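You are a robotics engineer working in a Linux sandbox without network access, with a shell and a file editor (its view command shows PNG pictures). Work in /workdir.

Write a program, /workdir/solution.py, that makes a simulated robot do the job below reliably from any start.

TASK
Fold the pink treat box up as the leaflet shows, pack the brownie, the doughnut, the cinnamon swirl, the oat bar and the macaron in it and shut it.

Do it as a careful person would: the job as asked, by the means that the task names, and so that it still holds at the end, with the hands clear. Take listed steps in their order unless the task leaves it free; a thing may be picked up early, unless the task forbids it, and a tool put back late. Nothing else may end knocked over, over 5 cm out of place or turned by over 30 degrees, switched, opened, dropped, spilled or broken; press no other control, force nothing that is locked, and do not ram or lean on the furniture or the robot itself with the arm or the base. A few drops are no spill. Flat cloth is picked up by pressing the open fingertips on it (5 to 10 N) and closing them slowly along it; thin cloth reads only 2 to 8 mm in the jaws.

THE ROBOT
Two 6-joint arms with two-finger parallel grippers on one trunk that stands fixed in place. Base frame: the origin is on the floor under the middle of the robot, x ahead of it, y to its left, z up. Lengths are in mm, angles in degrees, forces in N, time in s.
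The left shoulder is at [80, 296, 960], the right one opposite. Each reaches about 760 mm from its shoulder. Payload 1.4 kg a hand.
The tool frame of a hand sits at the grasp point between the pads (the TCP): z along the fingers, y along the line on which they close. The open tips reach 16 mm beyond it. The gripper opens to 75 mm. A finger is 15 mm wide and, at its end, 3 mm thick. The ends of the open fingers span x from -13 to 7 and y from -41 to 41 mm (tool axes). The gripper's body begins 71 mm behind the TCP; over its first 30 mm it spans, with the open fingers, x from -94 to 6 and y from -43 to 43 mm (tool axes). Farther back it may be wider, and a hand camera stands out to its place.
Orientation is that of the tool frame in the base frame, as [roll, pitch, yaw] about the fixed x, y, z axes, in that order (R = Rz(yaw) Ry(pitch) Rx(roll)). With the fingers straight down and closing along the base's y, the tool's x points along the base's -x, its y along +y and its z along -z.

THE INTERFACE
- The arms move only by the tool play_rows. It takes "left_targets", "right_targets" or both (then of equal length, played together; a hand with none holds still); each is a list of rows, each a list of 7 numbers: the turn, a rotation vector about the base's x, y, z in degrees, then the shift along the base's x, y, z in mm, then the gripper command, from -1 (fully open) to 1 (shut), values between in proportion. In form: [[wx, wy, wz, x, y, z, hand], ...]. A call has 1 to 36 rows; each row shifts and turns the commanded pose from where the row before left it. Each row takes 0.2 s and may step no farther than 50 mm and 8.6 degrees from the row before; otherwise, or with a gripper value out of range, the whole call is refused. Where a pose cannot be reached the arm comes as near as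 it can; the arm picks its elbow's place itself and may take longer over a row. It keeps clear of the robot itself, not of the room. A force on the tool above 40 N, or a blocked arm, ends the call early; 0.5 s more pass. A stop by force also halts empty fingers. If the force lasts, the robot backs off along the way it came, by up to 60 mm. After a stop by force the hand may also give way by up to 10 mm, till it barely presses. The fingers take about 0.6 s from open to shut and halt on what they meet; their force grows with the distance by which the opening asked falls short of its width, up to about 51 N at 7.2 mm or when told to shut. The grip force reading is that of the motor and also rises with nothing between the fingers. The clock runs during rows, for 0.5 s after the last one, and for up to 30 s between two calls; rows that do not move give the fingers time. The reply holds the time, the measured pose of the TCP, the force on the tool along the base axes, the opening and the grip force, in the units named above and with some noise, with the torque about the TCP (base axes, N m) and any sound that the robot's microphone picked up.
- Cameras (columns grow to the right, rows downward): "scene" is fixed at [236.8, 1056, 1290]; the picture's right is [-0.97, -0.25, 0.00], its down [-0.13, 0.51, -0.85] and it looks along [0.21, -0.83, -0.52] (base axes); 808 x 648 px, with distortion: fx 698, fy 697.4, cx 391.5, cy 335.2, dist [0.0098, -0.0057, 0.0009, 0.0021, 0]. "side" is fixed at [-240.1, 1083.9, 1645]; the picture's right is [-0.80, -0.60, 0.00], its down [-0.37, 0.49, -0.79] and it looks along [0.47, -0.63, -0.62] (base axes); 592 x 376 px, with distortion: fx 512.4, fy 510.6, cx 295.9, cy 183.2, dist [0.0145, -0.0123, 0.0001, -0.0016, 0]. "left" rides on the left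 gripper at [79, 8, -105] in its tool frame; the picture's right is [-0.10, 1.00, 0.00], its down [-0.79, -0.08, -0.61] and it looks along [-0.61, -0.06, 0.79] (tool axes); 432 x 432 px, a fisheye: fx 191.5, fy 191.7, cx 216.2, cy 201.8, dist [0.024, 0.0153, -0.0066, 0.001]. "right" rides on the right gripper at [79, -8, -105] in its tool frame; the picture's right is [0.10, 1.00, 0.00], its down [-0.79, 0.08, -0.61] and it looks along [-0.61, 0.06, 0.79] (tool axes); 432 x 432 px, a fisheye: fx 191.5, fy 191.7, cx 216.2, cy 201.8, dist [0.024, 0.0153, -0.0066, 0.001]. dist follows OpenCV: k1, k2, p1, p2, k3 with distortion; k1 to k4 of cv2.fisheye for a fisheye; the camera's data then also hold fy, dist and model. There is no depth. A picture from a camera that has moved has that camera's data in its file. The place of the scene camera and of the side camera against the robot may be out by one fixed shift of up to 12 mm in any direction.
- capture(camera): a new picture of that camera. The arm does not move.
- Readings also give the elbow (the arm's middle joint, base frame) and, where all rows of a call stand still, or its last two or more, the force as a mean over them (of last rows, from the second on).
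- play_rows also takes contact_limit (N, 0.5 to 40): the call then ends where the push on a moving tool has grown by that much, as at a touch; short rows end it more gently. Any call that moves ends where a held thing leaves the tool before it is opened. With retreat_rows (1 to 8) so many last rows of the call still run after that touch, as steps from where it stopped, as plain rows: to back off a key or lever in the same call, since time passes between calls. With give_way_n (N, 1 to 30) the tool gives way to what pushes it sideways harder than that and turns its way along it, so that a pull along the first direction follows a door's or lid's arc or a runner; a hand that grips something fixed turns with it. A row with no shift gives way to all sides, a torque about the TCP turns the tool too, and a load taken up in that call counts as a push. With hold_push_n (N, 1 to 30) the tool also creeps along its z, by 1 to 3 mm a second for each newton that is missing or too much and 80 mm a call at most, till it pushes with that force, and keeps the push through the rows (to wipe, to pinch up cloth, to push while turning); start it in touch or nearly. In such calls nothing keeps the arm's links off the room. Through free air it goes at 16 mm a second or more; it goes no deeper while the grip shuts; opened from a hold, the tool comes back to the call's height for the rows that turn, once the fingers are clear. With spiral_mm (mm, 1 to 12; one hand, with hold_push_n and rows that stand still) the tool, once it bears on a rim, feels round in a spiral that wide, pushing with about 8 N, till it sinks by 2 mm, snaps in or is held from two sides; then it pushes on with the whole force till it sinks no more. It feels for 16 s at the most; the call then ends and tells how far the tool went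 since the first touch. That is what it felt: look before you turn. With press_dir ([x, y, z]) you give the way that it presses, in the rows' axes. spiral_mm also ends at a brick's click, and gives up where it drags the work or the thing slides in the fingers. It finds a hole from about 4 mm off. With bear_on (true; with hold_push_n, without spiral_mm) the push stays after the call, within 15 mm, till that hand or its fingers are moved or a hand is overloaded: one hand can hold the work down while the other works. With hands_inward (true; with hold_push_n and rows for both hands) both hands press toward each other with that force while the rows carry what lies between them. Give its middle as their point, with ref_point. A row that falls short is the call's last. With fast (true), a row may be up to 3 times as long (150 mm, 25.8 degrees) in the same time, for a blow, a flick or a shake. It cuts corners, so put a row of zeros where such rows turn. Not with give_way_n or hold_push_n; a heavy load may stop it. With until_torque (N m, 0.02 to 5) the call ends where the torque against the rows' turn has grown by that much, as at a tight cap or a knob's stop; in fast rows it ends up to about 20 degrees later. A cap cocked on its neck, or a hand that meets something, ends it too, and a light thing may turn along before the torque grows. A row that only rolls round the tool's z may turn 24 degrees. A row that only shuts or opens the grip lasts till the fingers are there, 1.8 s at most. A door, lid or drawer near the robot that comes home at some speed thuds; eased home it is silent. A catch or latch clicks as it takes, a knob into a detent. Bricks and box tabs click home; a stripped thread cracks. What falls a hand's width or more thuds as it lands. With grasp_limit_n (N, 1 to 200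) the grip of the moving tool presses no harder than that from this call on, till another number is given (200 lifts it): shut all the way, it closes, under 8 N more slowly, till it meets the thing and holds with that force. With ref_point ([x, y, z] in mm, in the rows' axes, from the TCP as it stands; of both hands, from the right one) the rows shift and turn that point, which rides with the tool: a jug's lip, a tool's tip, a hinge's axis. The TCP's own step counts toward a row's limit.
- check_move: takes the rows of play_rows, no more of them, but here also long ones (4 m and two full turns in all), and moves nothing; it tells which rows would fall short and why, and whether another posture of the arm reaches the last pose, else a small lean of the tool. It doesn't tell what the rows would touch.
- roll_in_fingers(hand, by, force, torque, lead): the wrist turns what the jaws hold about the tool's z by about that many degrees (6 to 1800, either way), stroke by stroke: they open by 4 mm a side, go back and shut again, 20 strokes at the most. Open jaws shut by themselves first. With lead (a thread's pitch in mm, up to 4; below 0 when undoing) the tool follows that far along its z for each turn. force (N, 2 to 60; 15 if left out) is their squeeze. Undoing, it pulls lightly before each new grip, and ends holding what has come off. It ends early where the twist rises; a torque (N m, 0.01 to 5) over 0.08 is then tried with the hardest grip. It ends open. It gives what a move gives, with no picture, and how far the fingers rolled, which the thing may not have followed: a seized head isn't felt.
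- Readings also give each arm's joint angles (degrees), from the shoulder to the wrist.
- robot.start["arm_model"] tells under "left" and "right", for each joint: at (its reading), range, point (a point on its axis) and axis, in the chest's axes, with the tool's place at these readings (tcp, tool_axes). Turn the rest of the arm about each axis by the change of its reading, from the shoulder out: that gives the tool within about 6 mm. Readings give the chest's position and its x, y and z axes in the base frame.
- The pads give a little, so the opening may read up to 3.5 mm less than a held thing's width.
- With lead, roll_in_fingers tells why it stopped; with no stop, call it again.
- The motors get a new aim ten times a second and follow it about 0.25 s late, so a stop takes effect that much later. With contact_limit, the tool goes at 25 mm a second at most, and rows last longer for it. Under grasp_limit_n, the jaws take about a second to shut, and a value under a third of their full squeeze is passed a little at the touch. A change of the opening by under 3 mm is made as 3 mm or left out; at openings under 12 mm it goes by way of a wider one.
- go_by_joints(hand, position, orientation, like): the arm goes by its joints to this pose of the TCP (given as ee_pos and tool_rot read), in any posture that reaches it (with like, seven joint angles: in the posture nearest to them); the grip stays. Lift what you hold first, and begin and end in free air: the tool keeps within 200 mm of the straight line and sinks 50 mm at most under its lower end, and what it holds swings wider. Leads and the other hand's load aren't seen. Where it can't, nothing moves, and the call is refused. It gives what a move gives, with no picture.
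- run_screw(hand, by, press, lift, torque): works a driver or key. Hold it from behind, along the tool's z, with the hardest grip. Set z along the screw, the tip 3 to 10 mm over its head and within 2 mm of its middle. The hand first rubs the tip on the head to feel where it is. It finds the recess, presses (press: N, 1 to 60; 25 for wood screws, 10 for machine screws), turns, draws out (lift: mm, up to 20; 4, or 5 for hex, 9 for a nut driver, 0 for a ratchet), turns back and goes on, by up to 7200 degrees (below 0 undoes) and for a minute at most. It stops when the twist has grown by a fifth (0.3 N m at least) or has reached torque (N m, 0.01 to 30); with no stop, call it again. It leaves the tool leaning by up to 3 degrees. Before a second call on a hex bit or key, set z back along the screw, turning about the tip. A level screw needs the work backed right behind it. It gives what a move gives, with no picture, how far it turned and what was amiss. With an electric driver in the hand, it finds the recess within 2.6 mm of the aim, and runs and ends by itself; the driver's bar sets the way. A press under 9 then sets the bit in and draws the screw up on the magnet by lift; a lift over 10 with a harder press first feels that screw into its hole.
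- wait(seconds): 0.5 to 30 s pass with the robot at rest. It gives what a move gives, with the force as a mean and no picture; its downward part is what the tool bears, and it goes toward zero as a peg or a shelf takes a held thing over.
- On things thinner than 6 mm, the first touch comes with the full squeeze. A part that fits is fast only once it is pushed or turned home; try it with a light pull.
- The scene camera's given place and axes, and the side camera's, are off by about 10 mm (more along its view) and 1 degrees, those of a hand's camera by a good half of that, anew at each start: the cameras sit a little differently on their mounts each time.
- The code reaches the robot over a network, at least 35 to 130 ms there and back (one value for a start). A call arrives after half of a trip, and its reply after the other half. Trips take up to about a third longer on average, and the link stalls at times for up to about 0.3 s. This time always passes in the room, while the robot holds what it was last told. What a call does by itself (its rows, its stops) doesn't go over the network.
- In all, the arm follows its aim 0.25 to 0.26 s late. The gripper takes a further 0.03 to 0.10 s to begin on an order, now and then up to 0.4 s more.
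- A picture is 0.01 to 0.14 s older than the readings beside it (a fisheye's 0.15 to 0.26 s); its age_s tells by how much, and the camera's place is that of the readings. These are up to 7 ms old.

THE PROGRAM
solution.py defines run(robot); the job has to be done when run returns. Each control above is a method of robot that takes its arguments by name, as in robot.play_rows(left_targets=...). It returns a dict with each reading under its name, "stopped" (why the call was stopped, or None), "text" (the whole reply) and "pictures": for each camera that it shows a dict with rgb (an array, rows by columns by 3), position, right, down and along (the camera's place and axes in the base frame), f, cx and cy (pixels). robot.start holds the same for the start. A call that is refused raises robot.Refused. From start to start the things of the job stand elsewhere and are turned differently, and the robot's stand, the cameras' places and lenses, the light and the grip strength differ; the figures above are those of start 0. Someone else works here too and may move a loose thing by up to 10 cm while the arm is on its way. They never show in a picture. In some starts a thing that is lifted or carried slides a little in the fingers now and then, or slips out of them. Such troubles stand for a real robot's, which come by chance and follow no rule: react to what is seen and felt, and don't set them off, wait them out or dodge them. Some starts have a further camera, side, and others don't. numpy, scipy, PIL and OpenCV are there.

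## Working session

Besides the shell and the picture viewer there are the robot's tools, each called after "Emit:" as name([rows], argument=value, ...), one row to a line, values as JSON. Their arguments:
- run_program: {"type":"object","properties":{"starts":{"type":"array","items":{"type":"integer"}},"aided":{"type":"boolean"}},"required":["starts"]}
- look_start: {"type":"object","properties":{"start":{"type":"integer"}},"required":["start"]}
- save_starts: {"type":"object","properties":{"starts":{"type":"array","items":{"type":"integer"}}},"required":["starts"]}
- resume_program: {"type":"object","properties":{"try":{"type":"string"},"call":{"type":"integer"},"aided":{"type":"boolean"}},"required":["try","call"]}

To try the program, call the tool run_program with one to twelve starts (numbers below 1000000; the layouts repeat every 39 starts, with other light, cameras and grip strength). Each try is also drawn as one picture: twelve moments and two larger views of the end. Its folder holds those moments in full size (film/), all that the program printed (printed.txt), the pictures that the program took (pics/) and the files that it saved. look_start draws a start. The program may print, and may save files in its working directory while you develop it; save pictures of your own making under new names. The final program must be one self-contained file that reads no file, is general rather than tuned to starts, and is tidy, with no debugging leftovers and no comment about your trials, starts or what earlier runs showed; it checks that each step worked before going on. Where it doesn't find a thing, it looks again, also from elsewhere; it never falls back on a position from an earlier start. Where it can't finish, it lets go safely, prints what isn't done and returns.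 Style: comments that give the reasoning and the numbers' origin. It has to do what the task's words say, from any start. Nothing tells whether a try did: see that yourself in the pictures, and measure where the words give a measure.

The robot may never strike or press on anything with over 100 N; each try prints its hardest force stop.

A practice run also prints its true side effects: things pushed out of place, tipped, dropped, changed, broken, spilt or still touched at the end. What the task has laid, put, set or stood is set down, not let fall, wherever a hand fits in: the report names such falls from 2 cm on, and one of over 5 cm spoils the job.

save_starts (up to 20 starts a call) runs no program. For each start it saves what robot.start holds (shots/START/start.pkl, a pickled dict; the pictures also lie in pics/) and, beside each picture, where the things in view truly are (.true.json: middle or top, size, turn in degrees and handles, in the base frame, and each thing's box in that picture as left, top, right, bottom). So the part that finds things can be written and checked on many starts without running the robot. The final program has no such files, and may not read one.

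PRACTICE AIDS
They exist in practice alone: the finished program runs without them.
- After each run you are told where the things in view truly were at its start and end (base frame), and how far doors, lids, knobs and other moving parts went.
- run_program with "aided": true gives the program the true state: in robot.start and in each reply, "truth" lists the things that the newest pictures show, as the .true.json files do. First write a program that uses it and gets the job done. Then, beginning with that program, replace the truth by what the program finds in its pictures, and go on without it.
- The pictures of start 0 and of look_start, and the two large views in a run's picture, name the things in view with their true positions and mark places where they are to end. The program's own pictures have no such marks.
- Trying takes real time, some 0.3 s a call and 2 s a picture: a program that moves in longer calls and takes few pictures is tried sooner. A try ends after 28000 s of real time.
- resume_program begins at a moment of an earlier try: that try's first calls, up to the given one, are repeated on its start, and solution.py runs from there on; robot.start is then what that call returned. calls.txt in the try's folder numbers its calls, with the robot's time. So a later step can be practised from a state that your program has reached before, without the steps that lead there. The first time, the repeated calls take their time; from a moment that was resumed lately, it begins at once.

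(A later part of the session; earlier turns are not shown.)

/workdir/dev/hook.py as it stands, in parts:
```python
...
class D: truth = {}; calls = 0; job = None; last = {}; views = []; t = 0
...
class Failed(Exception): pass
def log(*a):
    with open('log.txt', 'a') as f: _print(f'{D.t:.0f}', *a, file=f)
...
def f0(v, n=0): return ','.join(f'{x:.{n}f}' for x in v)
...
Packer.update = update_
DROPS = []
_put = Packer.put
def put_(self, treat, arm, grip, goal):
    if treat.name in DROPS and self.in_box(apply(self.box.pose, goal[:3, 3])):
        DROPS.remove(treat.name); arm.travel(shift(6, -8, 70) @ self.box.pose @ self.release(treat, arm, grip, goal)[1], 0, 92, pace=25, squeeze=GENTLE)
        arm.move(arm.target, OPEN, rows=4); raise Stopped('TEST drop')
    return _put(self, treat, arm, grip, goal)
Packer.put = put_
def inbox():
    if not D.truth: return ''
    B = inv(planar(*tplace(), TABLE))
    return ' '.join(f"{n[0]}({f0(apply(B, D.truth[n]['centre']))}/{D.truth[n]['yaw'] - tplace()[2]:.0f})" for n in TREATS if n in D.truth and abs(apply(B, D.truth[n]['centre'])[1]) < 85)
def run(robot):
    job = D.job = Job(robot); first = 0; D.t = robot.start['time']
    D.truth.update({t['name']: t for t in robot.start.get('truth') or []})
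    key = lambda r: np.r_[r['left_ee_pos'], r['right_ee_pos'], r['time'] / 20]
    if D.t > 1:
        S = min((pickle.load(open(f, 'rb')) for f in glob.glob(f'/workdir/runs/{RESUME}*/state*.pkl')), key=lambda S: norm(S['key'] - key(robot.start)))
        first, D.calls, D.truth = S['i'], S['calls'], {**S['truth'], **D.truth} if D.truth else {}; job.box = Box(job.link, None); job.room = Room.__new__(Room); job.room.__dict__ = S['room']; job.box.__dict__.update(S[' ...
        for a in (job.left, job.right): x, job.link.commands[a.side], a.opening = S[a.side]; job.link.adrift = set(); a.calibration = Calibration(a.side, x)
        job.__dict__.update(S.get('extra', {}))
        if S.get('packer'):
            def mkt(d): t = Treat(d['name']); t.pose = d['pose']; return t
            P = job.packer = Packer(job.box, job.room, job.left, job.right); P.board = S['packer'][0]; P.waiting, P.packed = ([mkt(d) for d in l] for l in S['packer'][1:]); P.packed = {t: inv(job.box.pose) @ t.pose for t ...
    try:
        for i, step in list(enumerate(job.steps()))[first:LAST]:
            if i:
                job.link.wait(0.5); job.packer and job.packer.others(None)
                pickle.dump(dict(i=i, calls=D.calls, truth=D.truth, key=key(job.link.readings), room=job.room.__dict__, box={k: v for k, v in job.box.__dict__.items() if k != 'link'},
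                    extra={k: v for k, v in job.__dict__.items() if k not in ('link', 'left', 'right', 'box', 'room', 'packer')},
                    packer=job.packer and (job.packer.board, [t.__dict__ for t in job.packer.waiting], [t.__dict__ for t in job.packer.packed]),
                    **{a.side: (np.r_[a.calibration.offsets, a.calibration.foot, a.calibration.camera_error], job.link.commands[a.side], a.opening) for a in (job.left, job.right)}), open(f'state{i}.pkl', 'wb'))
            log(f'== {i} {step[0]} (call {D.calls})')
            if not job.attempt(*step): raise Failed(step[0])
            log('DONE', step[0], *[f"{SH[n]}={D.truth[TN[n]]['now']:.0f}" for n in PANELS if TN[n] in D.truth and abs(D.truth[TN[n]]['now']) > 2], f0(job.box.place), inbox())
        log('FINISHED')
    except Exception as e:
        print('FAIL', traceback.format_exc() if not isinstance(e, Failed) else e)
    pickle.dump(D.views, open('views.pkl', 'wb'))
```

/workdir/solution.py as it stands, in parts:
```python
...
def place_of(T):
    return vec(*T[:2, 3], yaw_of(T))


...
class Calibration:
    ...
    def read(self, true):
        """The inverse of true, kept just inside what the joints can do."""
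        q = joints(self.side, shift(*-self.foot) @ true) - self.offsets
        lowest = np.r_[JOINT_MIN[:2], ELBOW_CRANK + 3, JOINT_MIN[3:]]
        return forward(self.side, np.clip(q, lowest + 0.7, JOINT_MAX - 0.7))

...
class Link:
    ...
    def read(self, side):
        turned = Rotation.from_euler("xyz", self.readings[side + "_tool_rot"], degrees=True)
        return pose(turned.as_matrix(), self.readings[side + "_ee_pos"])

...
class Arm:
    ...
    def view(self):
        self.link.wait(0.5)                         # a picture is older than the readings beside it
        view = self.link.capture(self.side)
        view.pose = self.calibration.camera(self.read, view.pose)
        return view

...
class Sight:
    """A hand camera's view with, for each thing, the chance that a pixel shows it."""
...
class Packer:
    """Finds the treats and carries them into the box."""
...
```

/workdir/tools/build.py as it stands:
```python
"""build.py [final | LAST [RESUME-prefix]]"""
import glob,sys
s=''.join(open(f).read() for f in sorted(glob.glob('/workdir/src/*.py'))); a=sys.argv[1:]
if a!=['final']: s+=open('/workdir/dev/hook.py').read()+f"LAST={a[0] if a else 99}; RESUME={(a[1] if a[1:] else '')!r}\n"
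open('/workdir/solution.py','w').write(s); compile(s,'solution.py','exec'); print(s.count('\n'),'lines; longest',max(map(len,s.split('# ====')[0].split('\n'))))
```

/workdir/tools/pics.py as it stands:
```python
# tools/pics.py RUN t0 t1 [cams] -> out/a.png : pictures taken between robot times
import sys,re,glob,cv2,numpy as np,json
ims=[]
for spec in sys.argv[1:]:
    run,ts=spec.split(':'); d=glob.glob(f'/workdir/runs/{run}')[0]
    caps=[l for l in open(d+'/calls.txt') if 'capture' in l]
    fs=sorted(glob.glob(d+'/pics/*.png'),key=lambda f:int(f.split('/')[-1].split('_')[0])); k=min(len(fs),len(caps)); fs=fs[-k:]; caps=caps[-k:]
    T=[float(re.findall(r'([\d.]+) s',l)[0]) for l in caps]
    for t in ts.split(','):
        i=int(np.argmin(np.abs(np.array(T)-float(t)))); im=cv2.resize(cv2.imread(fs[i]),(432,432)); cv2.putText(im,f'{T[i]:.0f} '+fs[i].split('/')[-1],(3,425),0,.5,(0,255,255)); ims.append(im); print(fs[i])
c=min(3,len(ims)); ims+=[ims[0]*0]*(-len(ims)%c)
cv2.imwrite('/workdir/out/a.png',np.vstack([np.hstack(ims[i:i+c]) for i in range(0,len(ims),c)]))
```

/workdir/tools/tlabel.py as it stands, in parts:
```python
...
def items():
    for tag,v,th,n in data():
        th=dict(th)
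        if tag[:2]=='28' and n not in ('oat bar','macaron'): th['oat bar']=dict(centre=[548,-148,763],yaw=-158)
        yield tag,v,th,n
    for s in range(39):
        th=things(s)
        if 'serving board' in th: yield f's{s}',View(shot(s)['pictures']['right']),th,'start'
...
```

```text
truly, at the start (base frame, mm): pink treat box middle [431.0, 155.0, 741.0], turned 10.0 degrees; brownie middle [451.0, -120.0, 766.0], turned -91.0 degrees; pink treat box inside top [430.0, 157.0, 743.0], turned 10.0 degrees; doughnut middle [535.0, -127.0, 763.0], turned -95.0 degrees; cinnamon swirl middle [620.0, -135.0, 763.0], turned -55.0 degrees; oat bar middle [465.0, -225.0, 763.0], turned -8.0 degrees; macaron middle [584.0, -235.0, 764.0], turned -95.0 degrees; pink treat box left front ear middle [328.0, 31.0, 741.0], turned to -0.0 degrees (shut 90.0, open 0.0); pink treat box left side middle [309.0, 134.0, 741.0], turned to 0.0 degrees (shut 90.0, open 0.0); pink treat box front wall middle [449.0, 51.0, 741.0], turned to -0.0 degrees (shut 90.0, open 0.0); pink treat box left back ear middle [291.0, 237.0, 741.0], turned to 0.0 degrees (shut 90.0, open 0.0); pink treat box wall top middle [454.0, 22.0, 741.0], turned to -0.0 degrees (shut 90.0, open 0.0); pink treat box inner wall middle [459.0, -7.0, 741.0], turned to -0.0 degrees (shut 90.0, open 0.0); pink treat box back wall middle [412.0, 260.0, 741.0], turned to -0.0 degrees (shut 90.0, open 0.0); pink treat box left lid wing middle [283.0, 342.0, 741.0], turned to 0.0 degrees (shut 90.0, open 0.0); pink treat box right front ear middle [570.0, 74.0, 741.0], turned to -0.0 degrees (shut 90.0, open 0.0)
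truly, at the end (base frame, mm): pink treat box middle [376.0, 81.0, 741.0], turned 0.0 degrees; brownie middle [333.0, 64.0, 757.0], turned -1.0 degrees; pink treat box inside top [376.0, 83.0, 743.0], turned 0.0 degrees; doughnut middle [325.0, 120.0, 754.0], turned 130.0 degrees; cinnamon swirl middle [438.0, 127.0, 754.0], turned -25.0 degrees; oat bar middle [421.0, 63.0, 754.0], turned 0.0 degrees; macaron middle [377.0, 129.0, 755.0], turned -5.0 degrees; pink treat box left back ear middle [309.0, 157.0, 768.0], turned to 89.5 degrees (shut 90.0, open 0.0); pink treat box back wall middle [377.0, 161.0, 768.0], turned to 87.7 degrees (shut 90.0, open 0.0); pink treat box right back ear middle [444.0, 157.0, 768.0], turned to 89.5 degrees (shut 90.0, open 0.0); serving board middle [529.0, -182.0, 746.0], turned -95.0 degrees; pink treat box lid middle [376.0, 88.0, 793.0], turned to 93.4 degrees (shut 90.0, open 0.0); pink treat box left lid wing middle [286.0, 86.0, 773.0], turned to 95.4 degrees (shut 90.0, open 0.0); pink treat box left side middle [280.0, 82.0, 768.0], turned to 89.5 degrees (shut 90.0, open 0.0); pink treat box right lid wing middle [466.0, 85.0, 773.0], turned to 97.8 degrees (shut 90.0, open 0.0); pink treat box right side middle [473.0, 81.0, 768.0], turned to 89.9 degrees (shut 90.0, open 0.0)
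truly, parts that move: pink treat box left front ear turns from 90 (shut) to 0 (open) degrees: -0 at the start, -0.5 to 151.9 on the way, 89.6 at the end; pink treat box left side turns from 90 (shut) to 0 (open) degrees: 0 at the start, 0 to 134.7 on the way, 89.5 at the end; pink treat box front wall turns from 90 (shut) to 0 (open) degrees: -0 at the start, -0.1 to 90.8 on the way, 89.5 at the end; pink treat box left back ear turns from 90 (shut) to 0 (open) degrees: 0 at the start, -0.8 to 152.8 on the way, 89.5 at the end; pink treat box wall top turns from 90 (shut) to 0 (open) degrees: -0 at the start, -0.1 to 93.4 on the way, 88.5 at the end; pink treat box inner wall turns from 90 (shut) to 0 (open) degrees: -0 at the start, -0 to 125.8 on the way, 90.7 at the end; pink treat box back wall turns from 90 (shut) to 0 (open) degrees: -0 at the start, -0.5 to 90.5 on the way, 87.7 at the end; pink treat box left lid wing turns from 90 (shut) to 0 (open) degrees: 0 at the start, 0 to 161.4 on the way, 95.4 at the end
The box is folded, packed and shut.

start 227: the program ran to its end; ended at 1237 s after 727 calls; force stops 0; side effects: none; picture: runs/118_start227/film.png
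truly, at the start (base frame, mm): pink treat box middle [381.0, 223.0, 741.0], turned -14.0 degrees; brownie middle [373.0, -23.0, 766.0], turned -87.0 degrees; pink treat box inside top [382.0, 224.0, 743.0], turned -14.0 degrees; doughnut middle [458.0, -25.0, 763.0], turned -91.0 degrees; cinnamon swirl middle [543.0, -27.0, 763.0], turned -51.0 degrees; oat bar middle [394.0, -126.0, 763.0], turned -4.0 degrees; macaron middle [514.0, -129.0, 764.0], turned -91.0 degrees; serving board middle [455.0, -80.0, 746.0], turned -91.0 degrees; pink treat box inner wall middle [343.0, 62.0, 741.0], turned to -0.0 degrees (shut 90.0, open 0.0); pink treat box left front ear middle [237.0, 149.0, 741.0], turned to -0.0 degrees (shut 90.0, open 0.0); pink treat box front wall middle [356.0, 120.0, 741.0], turned to -0.0 degrees (shut 90.0, open 0.0); pink treat box wall top middle [349.0, 91.0, 741.0], turned to -0.0 degrees (shut 90.0, open 0.0); pink treat box left side middle [262.0, 252.0, 741.0], turned to -0.0 degrees (shut 90.0, open 0.0); pink treat box right front ear middle [476.0, 92.0, 741.0], turned to -0.0 degrees (shut 90.0, open 0.0); pink treat box left back ear middle [286.0, 354.0, 741.0], turned to 0.0 degrees (shut 90.0, open 0.0); pink treat box right side middle [501.0, 194.0, 741.0], turned to 0.0 degrees (shut 90.0, open 0.0)
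truly, at the end (base frame, mm): pink treat box middle [388.0, 120.0, 741.0], turned -2.0 degrees; brownie middle [343.0, 103.0, 757.0], turned -2.0 degrees; pink treat box inside top [388.0, 122.0, 743.0], turned -2.0 degrees; doughnut middle [341.0, 161.0, 754.0], turned -90.0 degrees; cinnamon swirl middle [440.0, 154.0, 754.0], turned 22.0 degrees; oat bar middle [427.0, 100.0, 754.0], turned -2.0 degrees; macaron middle [390.0, 170.0, 755.0], turned -18.0 degrees; pink treat box left back ear middle [323.0, 198.0, 768.0], turned to 89.5 degrees (shut 90.0, open 0.0); pink treat box back wall middle [390.0, 201.0, 768.0], turned to 87.7 degrees (shut 90.0, open 0.0); pink treat box right back ear middle [458.0, 194.0, 768.0], turned to 89.5 degrees (shut 90.0, open 0.0); pink treat box lid middle [389.0, 127.0, 794.0], turned to 93.0 degrees (shut 90.0, open 0.0); pink treat box left lid wing middle [298.0, 127.0, 773.0], turned to 95.5 degrees (shut 90.0, open 0.0); pink treat box left side middle [292.0, 123.0, 768.0], turned to 89.6 degrees (shut 90.0, open 0.0); pink treat box right lid wing middle [477.0, 122.0, 773.0], turned to 99.0 degrees (shut 90.0, open 0.0); serving board middle [455.0, -80.0, 746.0], turned -91.0 degrees; pink treat box right side middle [485.0, 118.0, 768.0], turned to 89.4 degrees (shut 90.0, open 0.0)
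truly, parts that move: pink treat box inner wall turns from 90 (shut) to 0 (open) degrees: -0 at the start, -0 to 124.4 on the way, 90.9 at the end; pink treat box left front ear turns from 90 (shut) to 0 (open) degrees: -0 at the start, -0.4 to 153.9 on the way, 89.6 at the end; pink treat box front wall turns from 90 (shut) to 0 (open) degrees: -0 at the start, -0.1 to 90.6 on the way, 89.5 at the end; pink treat box wall top turns from 90 (shut) to 0 (open) degrees: -0 at the start, -0 to 94.4 on the way, 88.3 at the end; pink treat box left side turns from 90 (shut) to 0 (open) degrees: -0 at the start, -0 to 134.4 on the way, 89.6 at the end; pink treat box right front ear turns from 90 (shut) to 0 (open) degrees: -0 at the start, -0.4 to 153.6 on the way, 89.6 at the end; pink treat box left back ear turns from 90 (shut) to 0 (open) degrees: 0 at the start, -0.3 to 153.2 on the way, 89.5 at the end; pink treat box right side turns from 90 (shut) to 0 (open) degrees: 0 at the start, 0 to 134.5 on the way, 89.4 at the end
The box is folded, packed and shut.

start 228: the program ran to its end; ended at 1229 s after 743 calls; force stops 0; side effects: none; picture: runs/118_start228/film.png
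truly, at the start (base frame, mm): pink treat box middle [400.0, 278.0, 741.0], turned 7.0 degrees; brownie middle [222.0, -67.0, 766.0], turned -76.0 degrees; pink treat box inside top [400.0, 279.0, 743.0], turned 7.0 degrees; doughnut middle [305.0, -51.0, 763.0], turned -80.0 degrees; cinnamon swirl middle [389.0, -36.0, 763.0], turned -40.0 degrees; oat bar middle [263.0, -164.0, 763.0], turned 7.0 degrees; macaron middle [381.0, -142.0, 764.0], turned -80.0 degrees; serving board middle [313.0, -106.0, 746.0], turned -80.0 degrees; pink treat box left front ear middle [292.0, 158.0, 741.0], turned to -0.0 degrees (shut 90.0, open 0.0); pink treat box front wall middle [414.0, 173.0, 741.0], turned to -0.0 degrees (shut 90.0, open 0.0); pink treat box wall top middle [418.0, 143.0, 741.0], turned to -0.0 degrees (shut 90.0, open 0.0); pink treat box left side middle [278.0, 262.0, 741.0], turned to 0.0 degrees (shut 90.0, open 0.0); pink treat box inner wall middle [421.0, 114.0, 741.0], turned to -0.0 degrees (shut 90.0, open 0.0); pink treat box left back ear middle [265.0, 366.0, 741.0], turned to 0.0 degrees (shut 90.0, open 0.0); pink treat box right front ear middle [536.0, 189.0, 741.0], turned to -0.0 degrees (shut 90.0, open 0.0); pink treat box back wall middle [387.0, 383.0, 741.0], turned to -0.0 degrees (shut 90.0, open 0.0)
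truly, at the end (base frame, mm): pink treat box middle [391.0, 95.0, 741.0], turned -2.0 degrees; brownie middle [344.0, 79.0, 757.0], turned 179.0 degrees; pink treat box inside top [391.0, 97.0, 743.0], turned -2.0 degrees; doughnut middle [341.0, 138.0, 754.0], turned -80.0 degrees; cinnamon swirl middle [450.0, 135.0, 754.0], turned -40.0 degrees; oat bar middle [426.0, 74.0, 754.0], turned -3.0 degrees; macaron middle [395.0, 145.0, 755.0], turned -6.0 degrees; pink treat box left back ear middle [325.0, 173.0, 768.0], turned to 89.5 degrees (shut 90.0, open 0.0); pink treat box back wall middle [393.0, 176.0, 768.0], turned to 87.7 degrees (shut 90.0, open 0.0); serving board middle [313.0, -106.0, 746.0], turned -80.0 degrees; pink treat box right back ear middle [460.0, 169.0, 768.0], turned to 89.5 degrees (shut 90.0, open 0.0); pink treat box lid middle [391.0, 103.0, 793.0], turned to 93.1 degrees (shut 90.0, open 0.0); pink treat box left lid wing middle [300.0, 102.0, 773.0], turned to 94.6 degrees (shut 90.0, open 0.0); pink treat box left side middle [294.0, 98.0, 768.0], turned to 89.4 degrees (shut 90.0, open 0.0); pink treat box right lid wing middle [479.0, 97.0, 773.0], turned to 99.3 degrees (shut 90.0, open 0.0); pink treat box right side middle [487.0, 93.0, 768.0], turned to 89.4 degrees (shut 90.0, open 0.0)
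truly, parts that move: pink treat box left front ear turns from 90 (shut) to 0 (open) degrees: -0 at the start, -0.9 to 154.8 on the way, 89.6 at the end; pink treat box front wall turns from 90 (shut) to 0 (open) degrees: -0 at the start, -0.1 to 91.2 on the way, 89.5 at the end; pink treat box wall top turns from 90 (shut) to 0 (open) degrees: -0 at the start, -0.1 to 89.4 on the way, 87.9 at the end; pink treat box left side turns from 90 (shut) to 0 (open) degrees: 0 at the start, 0 to 134.9 on the way, 89.4 at the end; pink treat box inner wall turns from 90 (shut) to 0 (open) degrees: -0 at the start, -0 to 128.7 on the way, 91.4 at the end; pink treat box left back ear turns from 90 (shut) to 0 (open) degrees: 0 at the start, -1 to 151.8 on the way, 89.5 at the end; pink treat box right front ear turns from 90 (shut) to 0 (open) degrees: -0 at the start, -0.7 to 153.9 on the way, 89.6 at the end; pink treat box back wall turns from 90 (shut) to 0 (open) degrees: -0 at the start, -0.3 to 90.5 on the way, 87.7 at the end
The box is folded, packed and shut.

start 229: the program ran to its end; ended at 1250 s after 743 calls; force stops 0; side effects: none; picture: runs/118_start229/film.png
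truly, at the start (base frame, mm): pink treat box middle [470.0, 197.0, 741.0], turned -5.0 degrees; brownie middle [410.0, -74.0, 766.0], turned -82.0 degrees; pink treat box inside top [470.0, 199.0, 743.0], turned -5.0 degrees; doughnut middle [495.0, -67.0, 763.0], turned -86.0 degrees; cinnamon swirl middle [580.0, -61.0, 763.0], turned -46.0 degrees; oat bar middle [441.0, -175.0, 763.0], turned 1.0 degrees; macaron middle [561.0, -166.0, 764.0], turned -86.0 degrees; pink treat box left side middle [347.0, 207.0, 741.0], turned to 0.0 degrees (shut 90.0, open 0.0); pink treat box left front ear middle [339.0, 102.0, 741.0], turned to -0.0 degrees (shut 90.0, open 0.0); pink treat box left back ear middle [356.0, 311.0, 741.0], turned to 0.0 degrees (shut 90.0, open 0.0); pink treat box front wall middle [461.0, 92.0, 741.0], turned to -0.0 degrees (shut 90.0, open 0.0); serving board middle [497.0, -122.0, 746.0], turned -86.0 degrees; pink treat box wall top middle [459.0, 62.0, 741.0], turned to -0.0 degrees (shut 90.0, open 0.0); pink treat box back wall middle [478.0, 302.0, 741.0], turned to -0.0 degrees (shut 90.0, open 0.0); pink treat box inner wall middle [457.0, 32.0, 741.0], turned to -0.0 degrees (shut 90.0, open 0.0); pink treat box left lid wing middle [374.0, 415.0, 741.0], turned to 0.0 degrees (shut 90.0, open 0.0)
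truly, at the end (base frame, mm): pink treat box middle [381.0, 73.0, 741.0], turned -1.0 degrees; brownie middle [336.0, 54.0, 757.0], turned -1.0 degrees; pink treat box inside top [381.0, 75.0, 743.0], turned -1.0 degrees; doughnut middle [326.0, 119.0, 754.0], turned 74.0 degrees; cinnamon swirl middle [440.0, 115.0, 754.0], turned -62.0 degrees; oat bar middle [420.0, 54.0, 754.0], turned -1.0 degrees; macaron middle [383.0, 125.0, 755.0], turned -12.0 degrees; pink treat box left back ear middle [315.0, 150.0, 768.0], turned to 89.5 degrees (shut 90.0, open 0.0); pink treat box back wall middle [383.0, 153.0, 768.0], turned to 88.5 degrees (shut 90.0, open 0.0); pink treat box right back ear middle [450.0, 148.0, 768.0], turned to 89.5 degrees (shut 90.0, open 0.0); serving board middle [497.0, -122.0, 746.0], turned -86.0 degrees; pink treat box lid middle [381.0, 79.0, 793.0], turned to 93.0 degrees (shut 90.0, open 0.0); pink treat box left lid wing middle [291.0, 78.0, 772.0], turned to 94.8 degrees (shut 90.0, open 0.0); pink treat box left side middle [284.0, 74.0, 768.0], turned to 89.5 degrees (shut 90.0, open 0.0); pink treat box wall top middle [380.0, -3.0, 795.0], turned to 88.1 degrees (shut 90.0, open 0.0); pink treat box left front ear middle [313.0, -2.0, 768.0], turned to 89.6 degrees (shut 90.0, open 0.0)
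truly, parts that move: pink treat box left side turns from 90 (shut) to 0 (open) degrees: 0 at the start, 0 to 135 on the way, 89.5 at the end; pink treat box left front ear turns from 90 (shut) to 0 (open) degrees: -0 at the start, -0.9 to 154.9 on the way, 89.6 at the end; pink treat box left back ear turns from 90 (shut) to 0 (open) degrees: 0 at the start, -1 to 154.6 on the way, 89.5 at the end; pink treat box front wall turns from 90 (shut) to 0 (open) degrees: -0 at the start, -0.1 to 90.8 on the way, 89.5 at the end; pink treat box wall top turns from 90 (shut) to 0 (open) degrees: -0 at the start, -0.1 to 89.6 on the way, 88.1 at the end; pink treat box back wall turns from 90 (shut) to 0 (open) degrees: -0 at the start, -0.3 to 90.5 on the way, 88.5 at the end; pink treat box inner wall turns from 90 (shut) to 0 (open) degrees: -0 at the start, -0 to 126.4 on the way, 91.1 at the end; pink treat box left lid wing turns from 90 (shut) to 0 (open) degrees: 0 at the start, 0 to 160.2 on the way, 94.8 at the end
The box is folded, packed and shut.
```

```bash
cd /workdir && grep capture runs/118_start211/calls.txt | awk '$2>1100 && $2<1330 {printf "%s:%s ", $1,$2}'; python3 tools/pics.py 118_start211:1128,1140,1152,1163,1175,1188 >/dev/null
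```

```text
674:1110.2 679:1124.0 682:1128.8 685:1133.4 688:1137.9 691:1142.8 694:1147.5 697:1152.9 700:1156.4 703:1161.0 706:1165.5 709:1170.1 713:1176.7 717:1180.7 721:1186.3 724:1190.8 727:1195.4 730:1200.2 733:1204.7 736:1210.0 739:1213.7 742:1218.2 745:1223.0 748:1227.5 753:1234.6 757:1238.6 760:1243.4 763:1248.1 766:1252.2 770:1257.6 773:1262.0 776:1267.4 779:1270.9 782:1275.0 785:1279.6 788:1283.9 792:1290.2 796:1294.6 800:1300.1 803:1304.8 806:1309.3 809:1314.1 812:1318.6 815:1323.9 818:1327.5 
```

View /workdir/out/a.png

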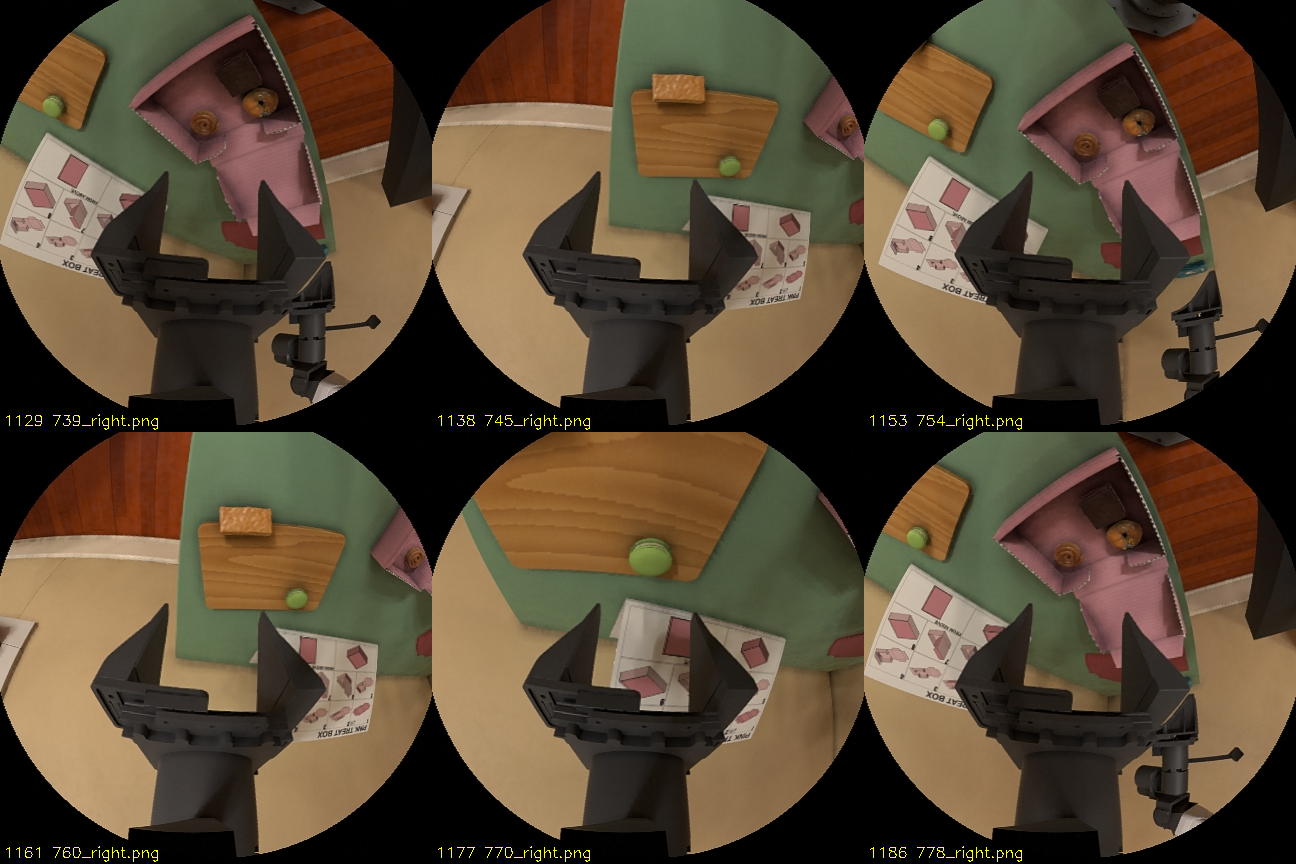

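```bash
cd /workdir && python3 - <<'EOF'
p='dev/hook.py'; s=open(p).read()
if 'D.sights' not in s:
    s=s.replace("DROPS = []\n","""DROPS = []
D.sights = []
_si = Sight.__init__
def si_(self, arm, ignored=()):
    _si(self, arm, ignored); P = D.job.packer
    D.sights.append(dict(t=D.t, png=cv2.imencode('.png', self.view.data['rgb'])[1], data={k: v for k, v in self.view.data.items() if k != 'rgb'}, pose=self.view.pose, now=arm.now, gap=arm.gap, ignored=[(t.name, t.pose) for t in ignored], board=P.board, box=P.box.pose, truth=dict(D.truth)))
Sight.__init__ = si_
_sv = Packer.survey
def sv_(self):
    _sv(self); g = D.truth.get('serving board'); log('  board', f0(place_of(self.board)), f0([*g['centre'][:2], g['yaw']]) if g else '')
    if D.t > TMAX: raise Failed('time')
Packer.survey = sv_
TMAX = 1e9
""")
    s=s.replace("    pickle.dump(D.views, open('views.pkl', 'wb'))","    pickle.dump(D.views, open('views.pkl', 'wb')); pickle.dump(D.sights, open('sights.pkl', 'wb'))")
    open(p,'w').write(s)
EOF
cp solution.py solution_v7_final.py; cp -r src src_v7; python3 tools/build.py 99 && echo "TMAX=1240" >> solution.py; cat tools/lg; grep -n "class View" -A32 src/2_blank.py
```

```text
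2207 lines; longest 103
#!/bin/bash
# lg run [step [pattern]] : without step, a summary
cd /workdir/runs; for f in $1*/log.txt; do echo "## ${f%/*}"
if [ -z "$2" ]; then grep -v "^[0-9]*   \|^[0-9]* == \| DONE " $f | cut -c1-150; grep " DONE " $f | tail -1
else awk -v k=$2 '$2=="=="{on=($3==k)} on' $f | grep -v "  t \|withdraw" | grep -E "${3:-.}" | sed 's/^\([0-9]*\)   /\1 /' | cut -c1-150; fi; done
76:class View:
77-    """A picture with its camera's pose, labelled by colour."""
78-
79-    def __init__(self, picture, food=False):
80-        self.data = picture
81-        u, _, vt = np.linalg.svd(np.column_stack([picture[k] for k in ("right", "down", "along")]))
82-        self.pose = pose(u @ vt, picture["position"])
83-        # Log colour ratios do not change with the light.  Taken relative to the card, which is
84-        # the one large thing near (0.42, 0), they lose the camera's colour cast as well.
85-        rgb = cv2.GaussianBlur(np.float32(picture["rgb"]), (0, 0), 0.7) + 2
86-        red, blue = np.log(rgb[..., 0] / rgb[..., 1]), np.log(rgb[..., 2] / rgb[..., 1])
87-        card = (red > 0.25) & (red < 0.65) & (np.abs(blue) < 0.18) & (rgb[..., 0] > 90)
88-        red0, blue0, light0 = ([np.median(a[card]) for a in (red, blue, rgb[..., 0])]
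89-                               if card.sum() > 200 else (0.42, 0.0, 180.0))
90-        self.rgb, self.red, self.blue = rgb / light0, red - red0, blue - blue0
91-        light = np.log(self.rgb.max(axis=2))
92-        self.pink = (soft_step((self.red + 0.2) / 0.04) * soft_step((0.4 - self.red) / 0.05)
93-                     * soft_step((self.blue + 0.2) / 0.04) * soft_step((light + 1.1) / 0.1))
94-        # The ground is the green table or the brown board and floor.  The robot is grey, so it
95-        # counts for neither: what it hides is unknown.  So does brown once food hides the box.
96-        green, brown = (-0.7 - self.red - self.blue) / 0.04, (-0.5 - self.blue) / 0.04
97-        ground = np.minimum(green, -brown) if food else np.maximum(green, brown)
98-        self.ground = soft_step(ground) * soft_step((light + 1.5) / 0.1)
99-        self.table = self.ground * (self.red < -0.47)
100-        # The lid is then seen before the leaflet, whose white has to outweigh its pink drawings.
101-        paper = (self.red < -0.25) * (self.blue > -0.3) * soft_step((light + 0.25) / 0.05)
102-        self.evidence = self.pink - np.maximum(self.ground, paper * food)
103-
104-    def project(self, points):
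105-        """Pixels of points in the base frame."""
106-        x, y, z = np.moveaxis(apply(inv(self.pose), points), -1, 0)
107-        k = self.data["dist"]
108-        if self.data["model"] == "fisheye":
```

Emit:
run_program(starts=[211], aided=true)

```text
start 211: the program ran to its end; ended at 966 s after 571 calls; force stops 0; side effects: none; picture: runs/119_start211/film.png
truly, at the start (base frame, mm): pink treat box middle [436.0, 225.0, 741.0], turned 3.0 degrees; brownie middle [577.0, -244.0, 766.0], turned 16.0 degrees; pink treat box inside top [436.0, 226.0, 743.0], turned 3.0 degrees; doughnut middle [559.0, -161.0, 763.0], turned 12.0 degrees; cinnamon swirl middle [541.0, -78.0, 763.0], turned 52.0 degrees; oat bar middle [673.0, -199.0, 763.0], turned 99.0 degrees; macaron middle [647.0, -82.0, 764.0], turned 12.0 degrees; pink treat box left front ear middle [319.0, 113.0, 741.0], turned to -0.0 degrees (shut 90.0, open 0.0); pink treat box left side middle [313.0, 218.0, 741.0], turned to -0.0 degrees (shut 90.0, open 0.0); pink treat box front wall middle [442.0, 119.0, 741.0], turned to -0.0 degrees (shut 90.0, open 0.0); pink treat box wall top middle [443.0, 89.0, 741.0], turned to -0.0 degrees (shut 90.0, open 0.0); pink treat box inner wall middle [445.0, 60.0, 741.0], turned to -0.0 degrees (shut 90.0, open 0.0); pink treat box left back ear middle [308.0, 323.0, 741.0], turned to 0.0 degrees (shut 90.0, open 0.0); pink treat box back wall middle [431.0, 330.0, 741.0], turned to -0.0 degrees (shut 90.0, open 0.0); pink treat box right front ear middle [565.0, 126.0, 741.0], turned to -0.0 degrees (shut 90.0, open 0.0); pink treat box right side middle [559.0, 231.0, 741.0], turned to 0.0 degrees (shut 90.0, open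 0.0)
truly, at the end (base frame, mm): pink treat box middle [399.0, 128.0, 742.0], turned 2.0 degrees; brownie middle [577.0, -244.0, 766.0], turned 16.0 degrees; pink treat box inside top [399.0, 129.0, 743.0], turned 2.0 degrees; doughnut middle [559.0, -161.0, 763.0], turned 12.0 degrees; cinnamon swirl middle [541.0, -78.0, 763.0], turned 52.0 degrees; oat bar middle [673.0, -199.0, 763.0], turned 99.0 degrees; macaron middle [647.0, -82.0, 764.0], turned 12.0 degrees; pink treat box lid flap middle [388.0, 430.0, 742.0], turned to 0.0 degrees (shut 90.0, open 0.0); pink treat box left lid wing middle [279.0, 333.0, 742.0], turned to 0.1 degrees (shut 90.0, open 0.0); pink treat box lid middle [391.0, 334.0, 741.0], turned to -0.0 degrees (shut 90.0, open 0.0); pink treat box right lid wing middle [503.0, 341.0, 742.0], turned to 0.3 degrees (shut 90.0, open 0.0); pink treat box left back ear middle [324.0, 202.0, 773.0], turned to 87.0 degrees (shut 90.0, open 0.0); pink treat box back wall middle [395.0, 233.0, 741.0], turned to -0.0 degrees (shut 90.0, open 0.0); pink treat box right back ear middle [469.0, 207.0, 773.0], turned to 88.4 degrees (shut 90.0, open 0.0); pink treat box left side middle [298.0, 124.0, 768.0], turned to 79.4 degrees (shut 90.0, open 0.0); pink treat box right side middle [501.0, 132.0, 768.0], turned to 79.7 degrees (shut 90.0, open 0.0)
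truly, parts that move: pink treat box left front ear turns from 90 (shut) to 0 (open) degrees: -0 at the start, -0.3 to 151.1 on the way, 85.2 at the end; pink treat box left side turns from 90 (shut) to 0 (open) degrees: -0 at the start, -0 to 134.4 on the way, 79.4 at the end; pink treat box front wall turns from 90 (shut) to 0 (open) degrees: -0 at the start, -0.1 to 91.5 on the way, 52.2 at the end; pink treat box wall top turns from 90 (shut) to 0 (open) degrees: -0 at the start, -0.3 to 68.7 on the way, 37.1 at the end; pink treat box inner wall turns from 90 (shut) to 0 (open) degrees: -0 at the start, -0 to 125.5 on the way, 71.8 at the end; pink treat box left back ear turns from 90 (shut) to 0 (open) degrees: 0 at the start, -0.3 to 152.1 on the way, 87 at the end; pink treat box back wall turns from 90 (shut) to 0 (open) degrees: -0 at the start, -0.6 to 0.4 on the way, -0 at the end; pink treat box right front ear turns from 90 (shut) to 0 (open) degrees: -0 at the start, -0.9 to 153.1 on the way, 86.3 at the end
lock the front wall: the tabs have not clicked
lock the front wall: the inner wall does not go down
lock the front wall: the inner wall does not go down
lock the front wall: the inner wall does not go down
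FAIL lock the front wall
```

```bash
cd /workdir && cat src/7_walls.py | sed -n '45,142p'; tools/lg 119 10 | head -90
```

```text
    def pushing(lean, front, inner, gap, force):
        """The inner fingertip pushing square on the inner wall."""
        return hinge.at(lean, *on_inner_wall(front, inner), hinge.inner(gap), -force * cos(inner),
                        force * sin(inner)), gap

    if bend < 70:
        hinge.approach(-35, *(on_inner_wall(front, front + bend) + 22 * polar(front + bend - 90)),
                       hinge.inner(0), 0, 115)
        # The creases are alike, so the inner wall bends about half as far as the front wall.  The
        # jaws open on the way, so that the outer finger comes down outside.
        way = [pushing(lean, f, f + max(bend, b), gap, force) for lean, f, b, gap, force in (
            (-35, front, 0, 0, 0), (-35, 60, 35, 0, 1), (-35, 70, 40, 0, 1.5), (-30, 80, 50, 0, 2),
            (-20, 87, 63, 20, 2), (-10, 88, 84, 60, 4), (0, 88, 102, 70, 6)) if f >= front]
    else:
        # Rolled once before, it lies too flat for that: the outer finger raises the front wall.
        outer = hinge.outer(41)
        hinge.approach(-40, *(48 * polar(front) + (22, 0)), outer, 41, 115)
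        way = [(hinge.at(lean, *(48 * polar(f) + (2, 0)), outer), 41)
               for lean, f in ((-40, front), (-40, 70), (-30, 82), (-15, 90))]
        way.append(pushing(0, 90, 200, 41, 6))
    # What the walls spring back to if they have to be let go.
    box.expect({"front wall": (51, 25, 92), "wall top": (28, 5, 40), "inner wall": (74, 15, 95)})
    arm.follow(way, pace=6, twirl=4)
    for _ in range(12):                             # the creases yield slowly
        u, z = hinge.where(hinge.inner(arm.gap))
        inner = 180 + bearing((-u - 2, 60 - z))
        if inner > 242:
            break
        u, z = (-2, 60) + 38 * polar(inner + 2)
        gap = min(70, 25 - u)
        force = (box.pose @ hinge.frame)[:3, :3] @ (-8 * sin(inner), 0, 20 * cos(inner))
        arm.move(loaded(arm.side, hinge.at(0, u, z, hinge.inner(gap)), force, hinge.inner(gap)),
                 gap, rows=10, pace=6, twirl=4)
    if inner < 235:
        raise Stopped("the inner wall does not go down")
    for z, gap in ((22, 28), (17, 18), (17, 0)):
        arm.move(hinge.at(0, min(-3, 3 - gap / 2), z), gap, rows=6, pace=6, twirl=4)
    arm.check_grip("double wall", *THREE_LAYERS)
    # Enough to keep the tabs over their slots against the creases' 9 N, and no more.
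    arm.move(hinge.at(0, -3, 19), rows=3, squeeze=16)


def let_front_wall_go(hinge):
    """Leave along the inner wall's arc, since it springs open unless its tabs are in."""
    hinge.arm.follow([(hinge.at(0, *spot, hinge.inner(gap)), gap) for *spot, gap in (
        (-13, 22, 20), (-20, 26, 36), (-30, 35, 60), (-38, 55, OPEN), (-32, 75, OPEN),
        (-20, 95, OPEN), (-10, 125, OPEN))], pace=12, squeeze=200)


def press_wall_top(box, arm, x, y, holder=None):
    """Press the rolled front wall down, so that its tabs go into the slots of the base.

    The hand that holds it, at the hinge holder, helps.  Tells whether the fingers stayed on top."""
    def spot(z, lean):
        return box.pose @ tool_at(turn(EY, lean[0]) @ hanging(-90, lean[1], -90), (x, y, z), PAD)

    def pressing(press):
        return loaded(arm.side, spot(60 - press / 4, lean), -press * EZ, PAD), 0

    # Away from the other hand as far as it can, and else upright.
    lean = max(itertools.product(np.linspace(x / 5, 0, 4), (0, 6, 12, 18)),
               key=lambda lean: min(5, arm.margin(spot(78, lean))))
    box.approach(arm, lambda: spot(78, lean), 0, 85)
    press = 20
    arm.follow([pressing(p) for p in np.linspace(0, press, 14)], pace=8)
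    for helping in (5, 10, 15, 18, 18):
        on_top = apply(arm.now, PAD)[2] > TABLE + 45
        if on_top:
            press = arm.trim(press, 31)             # the tabs go home at about 29 N
            arm.follow([pressing(press)] * 6, pace=3, twirl=1)
            if holder:
                holder.arm.move(holder.at(0, -3, 19, press=helping), rows=3, pace=4, twirl=2)
    if holder:
        holder.arm.move(holder.at(0, *holder.where(TIP), press=3), pace=6, twirl=3)
    arm.follow([pressing(press / 2), pressing(0)] * int(on_top) + [(spot(85, lean), 0)], pace=10)
    arm.link.adrift.update(MOUNT)
    return on_top


def crease_back_wall(box, arm):
    """Tip the box up by its front wall: the table holds the lid, so the back wall's hinge bends."""
    top = 72

    def held(angle, height=14):
        return angle, *(154.7 * polar(angle) + (height - CARD / 2) * polar(angle + 90)
                        + (0, CARD / 2))

    hinge = Hinge(box, arm, (-55, 79), -90, [held(a) for a in np.linspace(0, top, 7)], CANTS)
    hinge.approach(*held(0, 75), TIP, 35, 85)
    arm.follow([(hinge.at(*held(0)), gap) for gap in (35, 0)], squeeze=40)
    arm.check_grip("front wall", *THREE_LAYERS)
    arm.follow([(hinge.at(*held(angle)), 0) for angle in np.linspace(0, top, 17)])
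    arm.link.wait(4)
    arm.follow([(hinge.at(*held(angle)), 0) for angle in np.linspace(top, 0, 15)]
               + [(hinge.at(*held(0, height)), 35) for height in (14, 14, 14, 85)])
    box.angles["back wall"] = 28

## 119_start211
495 == 10 lock the front wall (call 315)
500 look l bring+18 #47 d5 n137 a0.98 z1.0 err -9.8,-0.2,-0.5
503 look l bring+18 #48 d1 n136 a0.99 z1.0 err -9.4,0.5,-0.2
505 m l bring+19 p96,-0,31 e-0,-0,-1 F4,-1,-1 g16.1/0 | 406,192,1
506 m l bring+20 p95,0,31 e-2,0,-1 F4,-2,-0 g2.3/55 | 406,191,2 RS=89
507 m l bring+20 p96,-0,33 e-1,-0,1 F-2,1,-0 g2.3/29 | 407,191,2 z743
510 m l carry+4 p95,-54,33 e0,0,1 F-1,1,-1 g2.3/29 | 408,141,0 z743
512 m l bring+22 p103,0,72 e-1,0,-3 F-1,0,-1 g40.3/0 | 408,141,0 RS=80
513 look l bring+23 #49 d1 n130 a0.99 z1.5 err -9.1,-0.3,-0.1
517 look l pin_base+5 #50 d1 n283 a0.98 z0.9 err -9.7,0.1,0.0
520 look l pin_base+5 #51 d1 n186 a0.99 z0.3 err -10.8,1.2,-0.3
523 m l pin_base+6 p3,17,-0 e-6,-16,16 F-1,1,19 g0.0/38 | 408,141,0
528 look r roll_inner_wall+11 #52 d5 n181 a0.98 z-2.1 err -7.9,-3.6,-0.5
532 look r roll_inner_wall+11 #53 d3 n206 a0.97 z-1.8 err -7.5,-0.8,-0.6
540 m r roll_inner_wall+27 p-54,-75,55 e5,16,6 F-1,-1,6 g70.3/0 | 408,141,0 FW=88 WT=10 IW=88
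543 m r roll_inner_wall+36 p-57,-73,46 e10,25,6 F2,3,5 g64.6/2 | 408,141,0 LFE=89 WT=8 IW=102
546 m r roll_inner_wall+36 p-56,-75,39 e12,31,6 F1,4,6 g61.9/2 | 408,141,0 RS=82 LS=82 FW=90 WT=11 IW=108
549 m r roll_inner_wall+36 p-56,-78,33 e12,35,6 F1,4,6 g58.3/3 | 408,141,0 WT=14 IW=114
552 m r roll_inner_wall+36 p-56,-80,29 e12,37,6 F1,5,5 g54.9/2 | 408,140,0 RS=84 LS=84 WT=17 IW=118
554 m r roll_inner_wall+36 p-56,-82,26 e12,37,5 F0,5,4 g50.4/2 | 408,140,0 WT=21 IW=120
557 m r roll_inner_wall+36 p-56,-86,22 e12,36,3 F2,7,3 g46.0/3 | 408,139,0 WT=26 IW=125
560 m r roll_inner_wall+41 p-55,-75,24 e-0,-7,2 F-2,-5,2 g28.3/2 | 408,135,2 RS=86 LS=86 WT=23
562 m r roll_inner_wall+41 p-55,-79,22 e0,-6,5 F1,-3,9 g19.2/8 | 408,135,2 WT=37
564 m r roll_inner_wall+41 p-55,-85,21 e-0,-9,4 F-0,-2,8 g8.6/40 | 408,135,2 WT=56 IW=123
564 m r roll_inner_wall+42 p-55,-85,21 e-0,-9,4 F0,-2,8 g8.6/40 | 408,135,2
566 m r roll_inner_wall+44 p-55,-85,22 e-0,-9,3 F0,-0,8 g8.6/40 | 408,135,2
568 m l lock_front+13 p65,41,79 e-0,-0,-1 F-4,-0,-0 g0.0/39 | 408,135,2
575 look l press_wall_top+13 #54 d3 n79 a0.99 z3.2 err -8.5,-1.2,0.2
577 look l press_wall_top+13 #55 d1 n33 a0.99 z2.6 err -8.5,-1.2,0.2
581 m l press_wall_top+15 p71,-70,55 e-9,-4,17 F1,-1,21 g0.0/39 | 408,136,1 IW=120
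584 m l press_wall_top+20 p69,-70,53 e-13,-5,21 F0,0,26 g0.0/39 | 408,136,1
585 m r press_wall_top+22 p-55,-78,21 e3,1,6 F-1,0,10 g8.4/39 | 408,136,1
587 m l press_wall_top+20 p69,-69,51 e-15,-6,24 F-2,0,29 g0.0/38 | 408,136,1
588 m r press_wall_top+22 p-55,-78,19 e4,3,9 F-3,-2,15 g8.4/39 | 408,136,1
590 m l press_wall_top+20 p70,-69,51 e-15,-5,24 F0,1,29 g0.0/39 | 408,136,1
592 m r press_wall_top+22 p-56,-78,19 e7,6,12 F-2,-1,20 g8.4/40 | 408,136,1 WT=60
593 m l press_wall_top+20 p69,-69,50 e-16,-6,24 F-2,1,29 g0.0/38 | 408,136,1
594 m r press_wall_top+22 p-56,-79,18 e8,7,14 F-3,-2,23 g8.4/39 | 408,136,1
596 m l press_wall_top+20 p69,-69,50 e-17,-6,25 F1,0,30 g0.0/39 | 409,136,1 IW=118
597 m r press_wall_top+22 p-56,-79,18 e8,7,14 F-3,-1,23 g8.4/40 | 409,136,1
598 m r press_wall_top+24 p-54,-78,21 e2,2,5 F1,2,10 g8.4/39 | 409,136,1
600 m l press_wall_top+25 p70,-72,85 e1,0,1 F-3,1,-1 g0.0/39 | 409,136,1
604 look l press_wall_top+13 #56 d1 n79 a0.99 z2.9 err -8.9,-0.5,0.1
607 look l press_wall_top+13 #57 d2 n50 a0.98 z2.1 err -8.9,-0.5,0.1
611 m l press_wall_top+15 p70,-73,56 e-10,-4,18 F-3,1,20 g0.0/39 | 409,136,1
613 m l press_wall_top+20 p69,-72,53 e-14,-5,23 F-1,0,27 g0.0/38 | 409,136,1
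614 m r press_wall_top+22 p-55,-79,21 e2,0,6 F-2,-4,9 g8.4/39 | 409,136,1
616 m l press_wall_top+20 p68,-72,52 e-16,-5,24 F1,1,29 g0.0/39 | 409,136,1
617 m r press_wall_top+22 p-56,-79,20 e4,3,9 F0,1,16 g8.4/40 | 409,136,1
619 m l press_wall_top+20 p68,-72,51 e-17,-5,24 F0,2,30 g0.0/38 | 409,136,1
620 m r press_wall_top+22 p-56,-79,19 e7,5,12 F-2,-1,20 g8.4/39 | 409,136,1
622 m l press_wall_top+20 p68,-72,50 e-17,-5,24 F0,-0,30 g0.0/38 | 409,136,1 WT=62
623 m r press_wall_top+22 p-56,-80,18 e8,6,14 F-1,-1,23 g8.4/40 | 409,136,1
625 m l press_wall_top+20 p68,-72,50 e-17,-6,24 F-2,1,30 g0.0/38 | 409,136,1
626 m r press_wall_top+22 p-56,-80,18 e8,6,14 F-1,-1,23 g8.4/40 | 409,136,1
628 m r press_wall_top+24 p-54,-79,21 e2,2,5 F1,3,10 g8.4/40 | 409,136,1
629 m l press_wall_top+25 p70,-76,85 e0,-1,1 F-4,3,-0 g0.0/38 | 409,136,1
633 look l press_wall_top+13 #58 d1 n79 a0.99 z1.9 err -8.9,-0.2,0.4
636 look l press_wall_top+13 #59 d7 n33 a0.98 z0.8 err -8.9,-0.2,0.4
640 m l press_wall_top+15 p72,-67,52 e-8,-3,15 F-1,1,17 g0.0/38 | 409,136,1
642 m l press_wall_top+20 p70,-66,50 e-14,-5,21 F1,-0,26 g0.0/39 | 409,136,1
643 m r press_wall_top+22 p-56,-78,20 e2,0,5 F-3,-3,10 g8.4/40 | 409,136,1
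645 m l press_wall_top+20 p71,-65,49 e-15,-5,23 F-1,1,28 g0.0/38 | 409,136,1
646 m r press_wall_top+22 p-56,-79,19 e4,2,9 F-4,-2,15 g8.4/39 | 409,136,1 IW=116
648 m l press_wall_top+20 p70,-65,47 e-16,-5,24 F-2,1,29 g0.0/39 | 409,136,1
650 m r press_wall_top+22 p-56,-79,18 e6,5,12 F-0,0,21 g8.4/40 | 409,136,1
651 m l press_wall_top+20 p69,-65,46 e-18,-6,24 F-2,2,29 g0.0/38 | 409,136,1
652 m r press_wall_top+22 p-56,-80,18 e8,6,14 F-1,-1,22 g8.4/40 | 409,136,1 WT=65
654 m l press_wall_top+20 p69,-65,46 e-18,-7,25 F-0,1,30 g0.0/39 | 409,136,1
655 m r press_wall_top+22 p-56,-79,18 e8,6,14 F-0,-0,22 g8.4/40 | 409,136,1 IW=114
657 m r press_wall_top+24 p-55,-79,20 e2,2,5 F0,2,13 g8.6/40 | 409,136,1
659 m l press_wall_top+25 p71,-69,84 e1,0,-0 F-4,1,-0 g0.0/39 | 409,136,1
662 look l press_wall_top+13 #60 d1 n81 a0.99 z1.5 err -8.6,-1.1,0.2
665 look l press_wall_top+13 #61 d6 n37 a0.98 z2.0 err -8.6,-1.1,0.2
669 m l press_wall_top+15 p71,-70,54 e-9,-3,17 F1,0,21 g0.0/39 | 409,136,1
671 m l press_wall_top+20 p70,-70,52 e-12,-5,21 F-1,1,27 g0.0/38 | 409,136,1
672 m r press_wall_top+22 p-55,-78,20 e2,1,5 F-2,-2,8 g8.6/40 | 409,136,1
674 m l press_wall_top+20 p69,-69,51 e-14,-5,22 F1,0,28 g0.0/38 | 409,136,1
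676 m r press_wall_top+22 p-56,-78,19 e4,3,8 F1,0,16 g8.6/40 | 409,136,1
678 m l press_wall_top+20 p69,-69,50 e-16,-6,24 F-2,1,28 g0.0/39 | 409,136,1 WT=67
679 m r press_wall_top+22 p-56,-78,18 e6,6,12 F1,0,20 g8.6/40 | 409,136,1
681 m l press_wall_top+20 p69,-69,50 e-17,-6,25 F0,-0,30 g0.0/38 | 409,136,1
682 m r press_wall_top+22 p-56,-79,17 e8,6,13 F-1,-0,24 g8.6/40 | 409,136,1
684 m l press_wall_top+20 p69,-69,49 e-17,-6,25 F-1,0,29 g0.0/38 | 409,136,1
685 m r press_wall_top+22 p-56,-79,17 e8,6,13 F-0,-2,24 g8.6/40 | 409,136,1 IW=112
686 m r press_wall_top+24 p-54,-79,20 e2,2,5 F-1,1,9 g8.6/41 | 409,136,1 WT=69
688 m l press_wall_top+25 p72,-73,85 e2,-1,1 F-4,3,0 g0.0/39 | 409,136,1
690 m l lock_front+24 p73,55,89 e-1,-1,-1 F1,-1,0 g0.0/38 | 409,136,1
693 m r let_front_wall_go+2 p-54,-108,123 e1,-0,-2 F-1,-1,0 g74.9/0 | 409,132,2 RS=80 LS=79 RFE=86 LFE=86 FW=52 WT=38 IW=72
```

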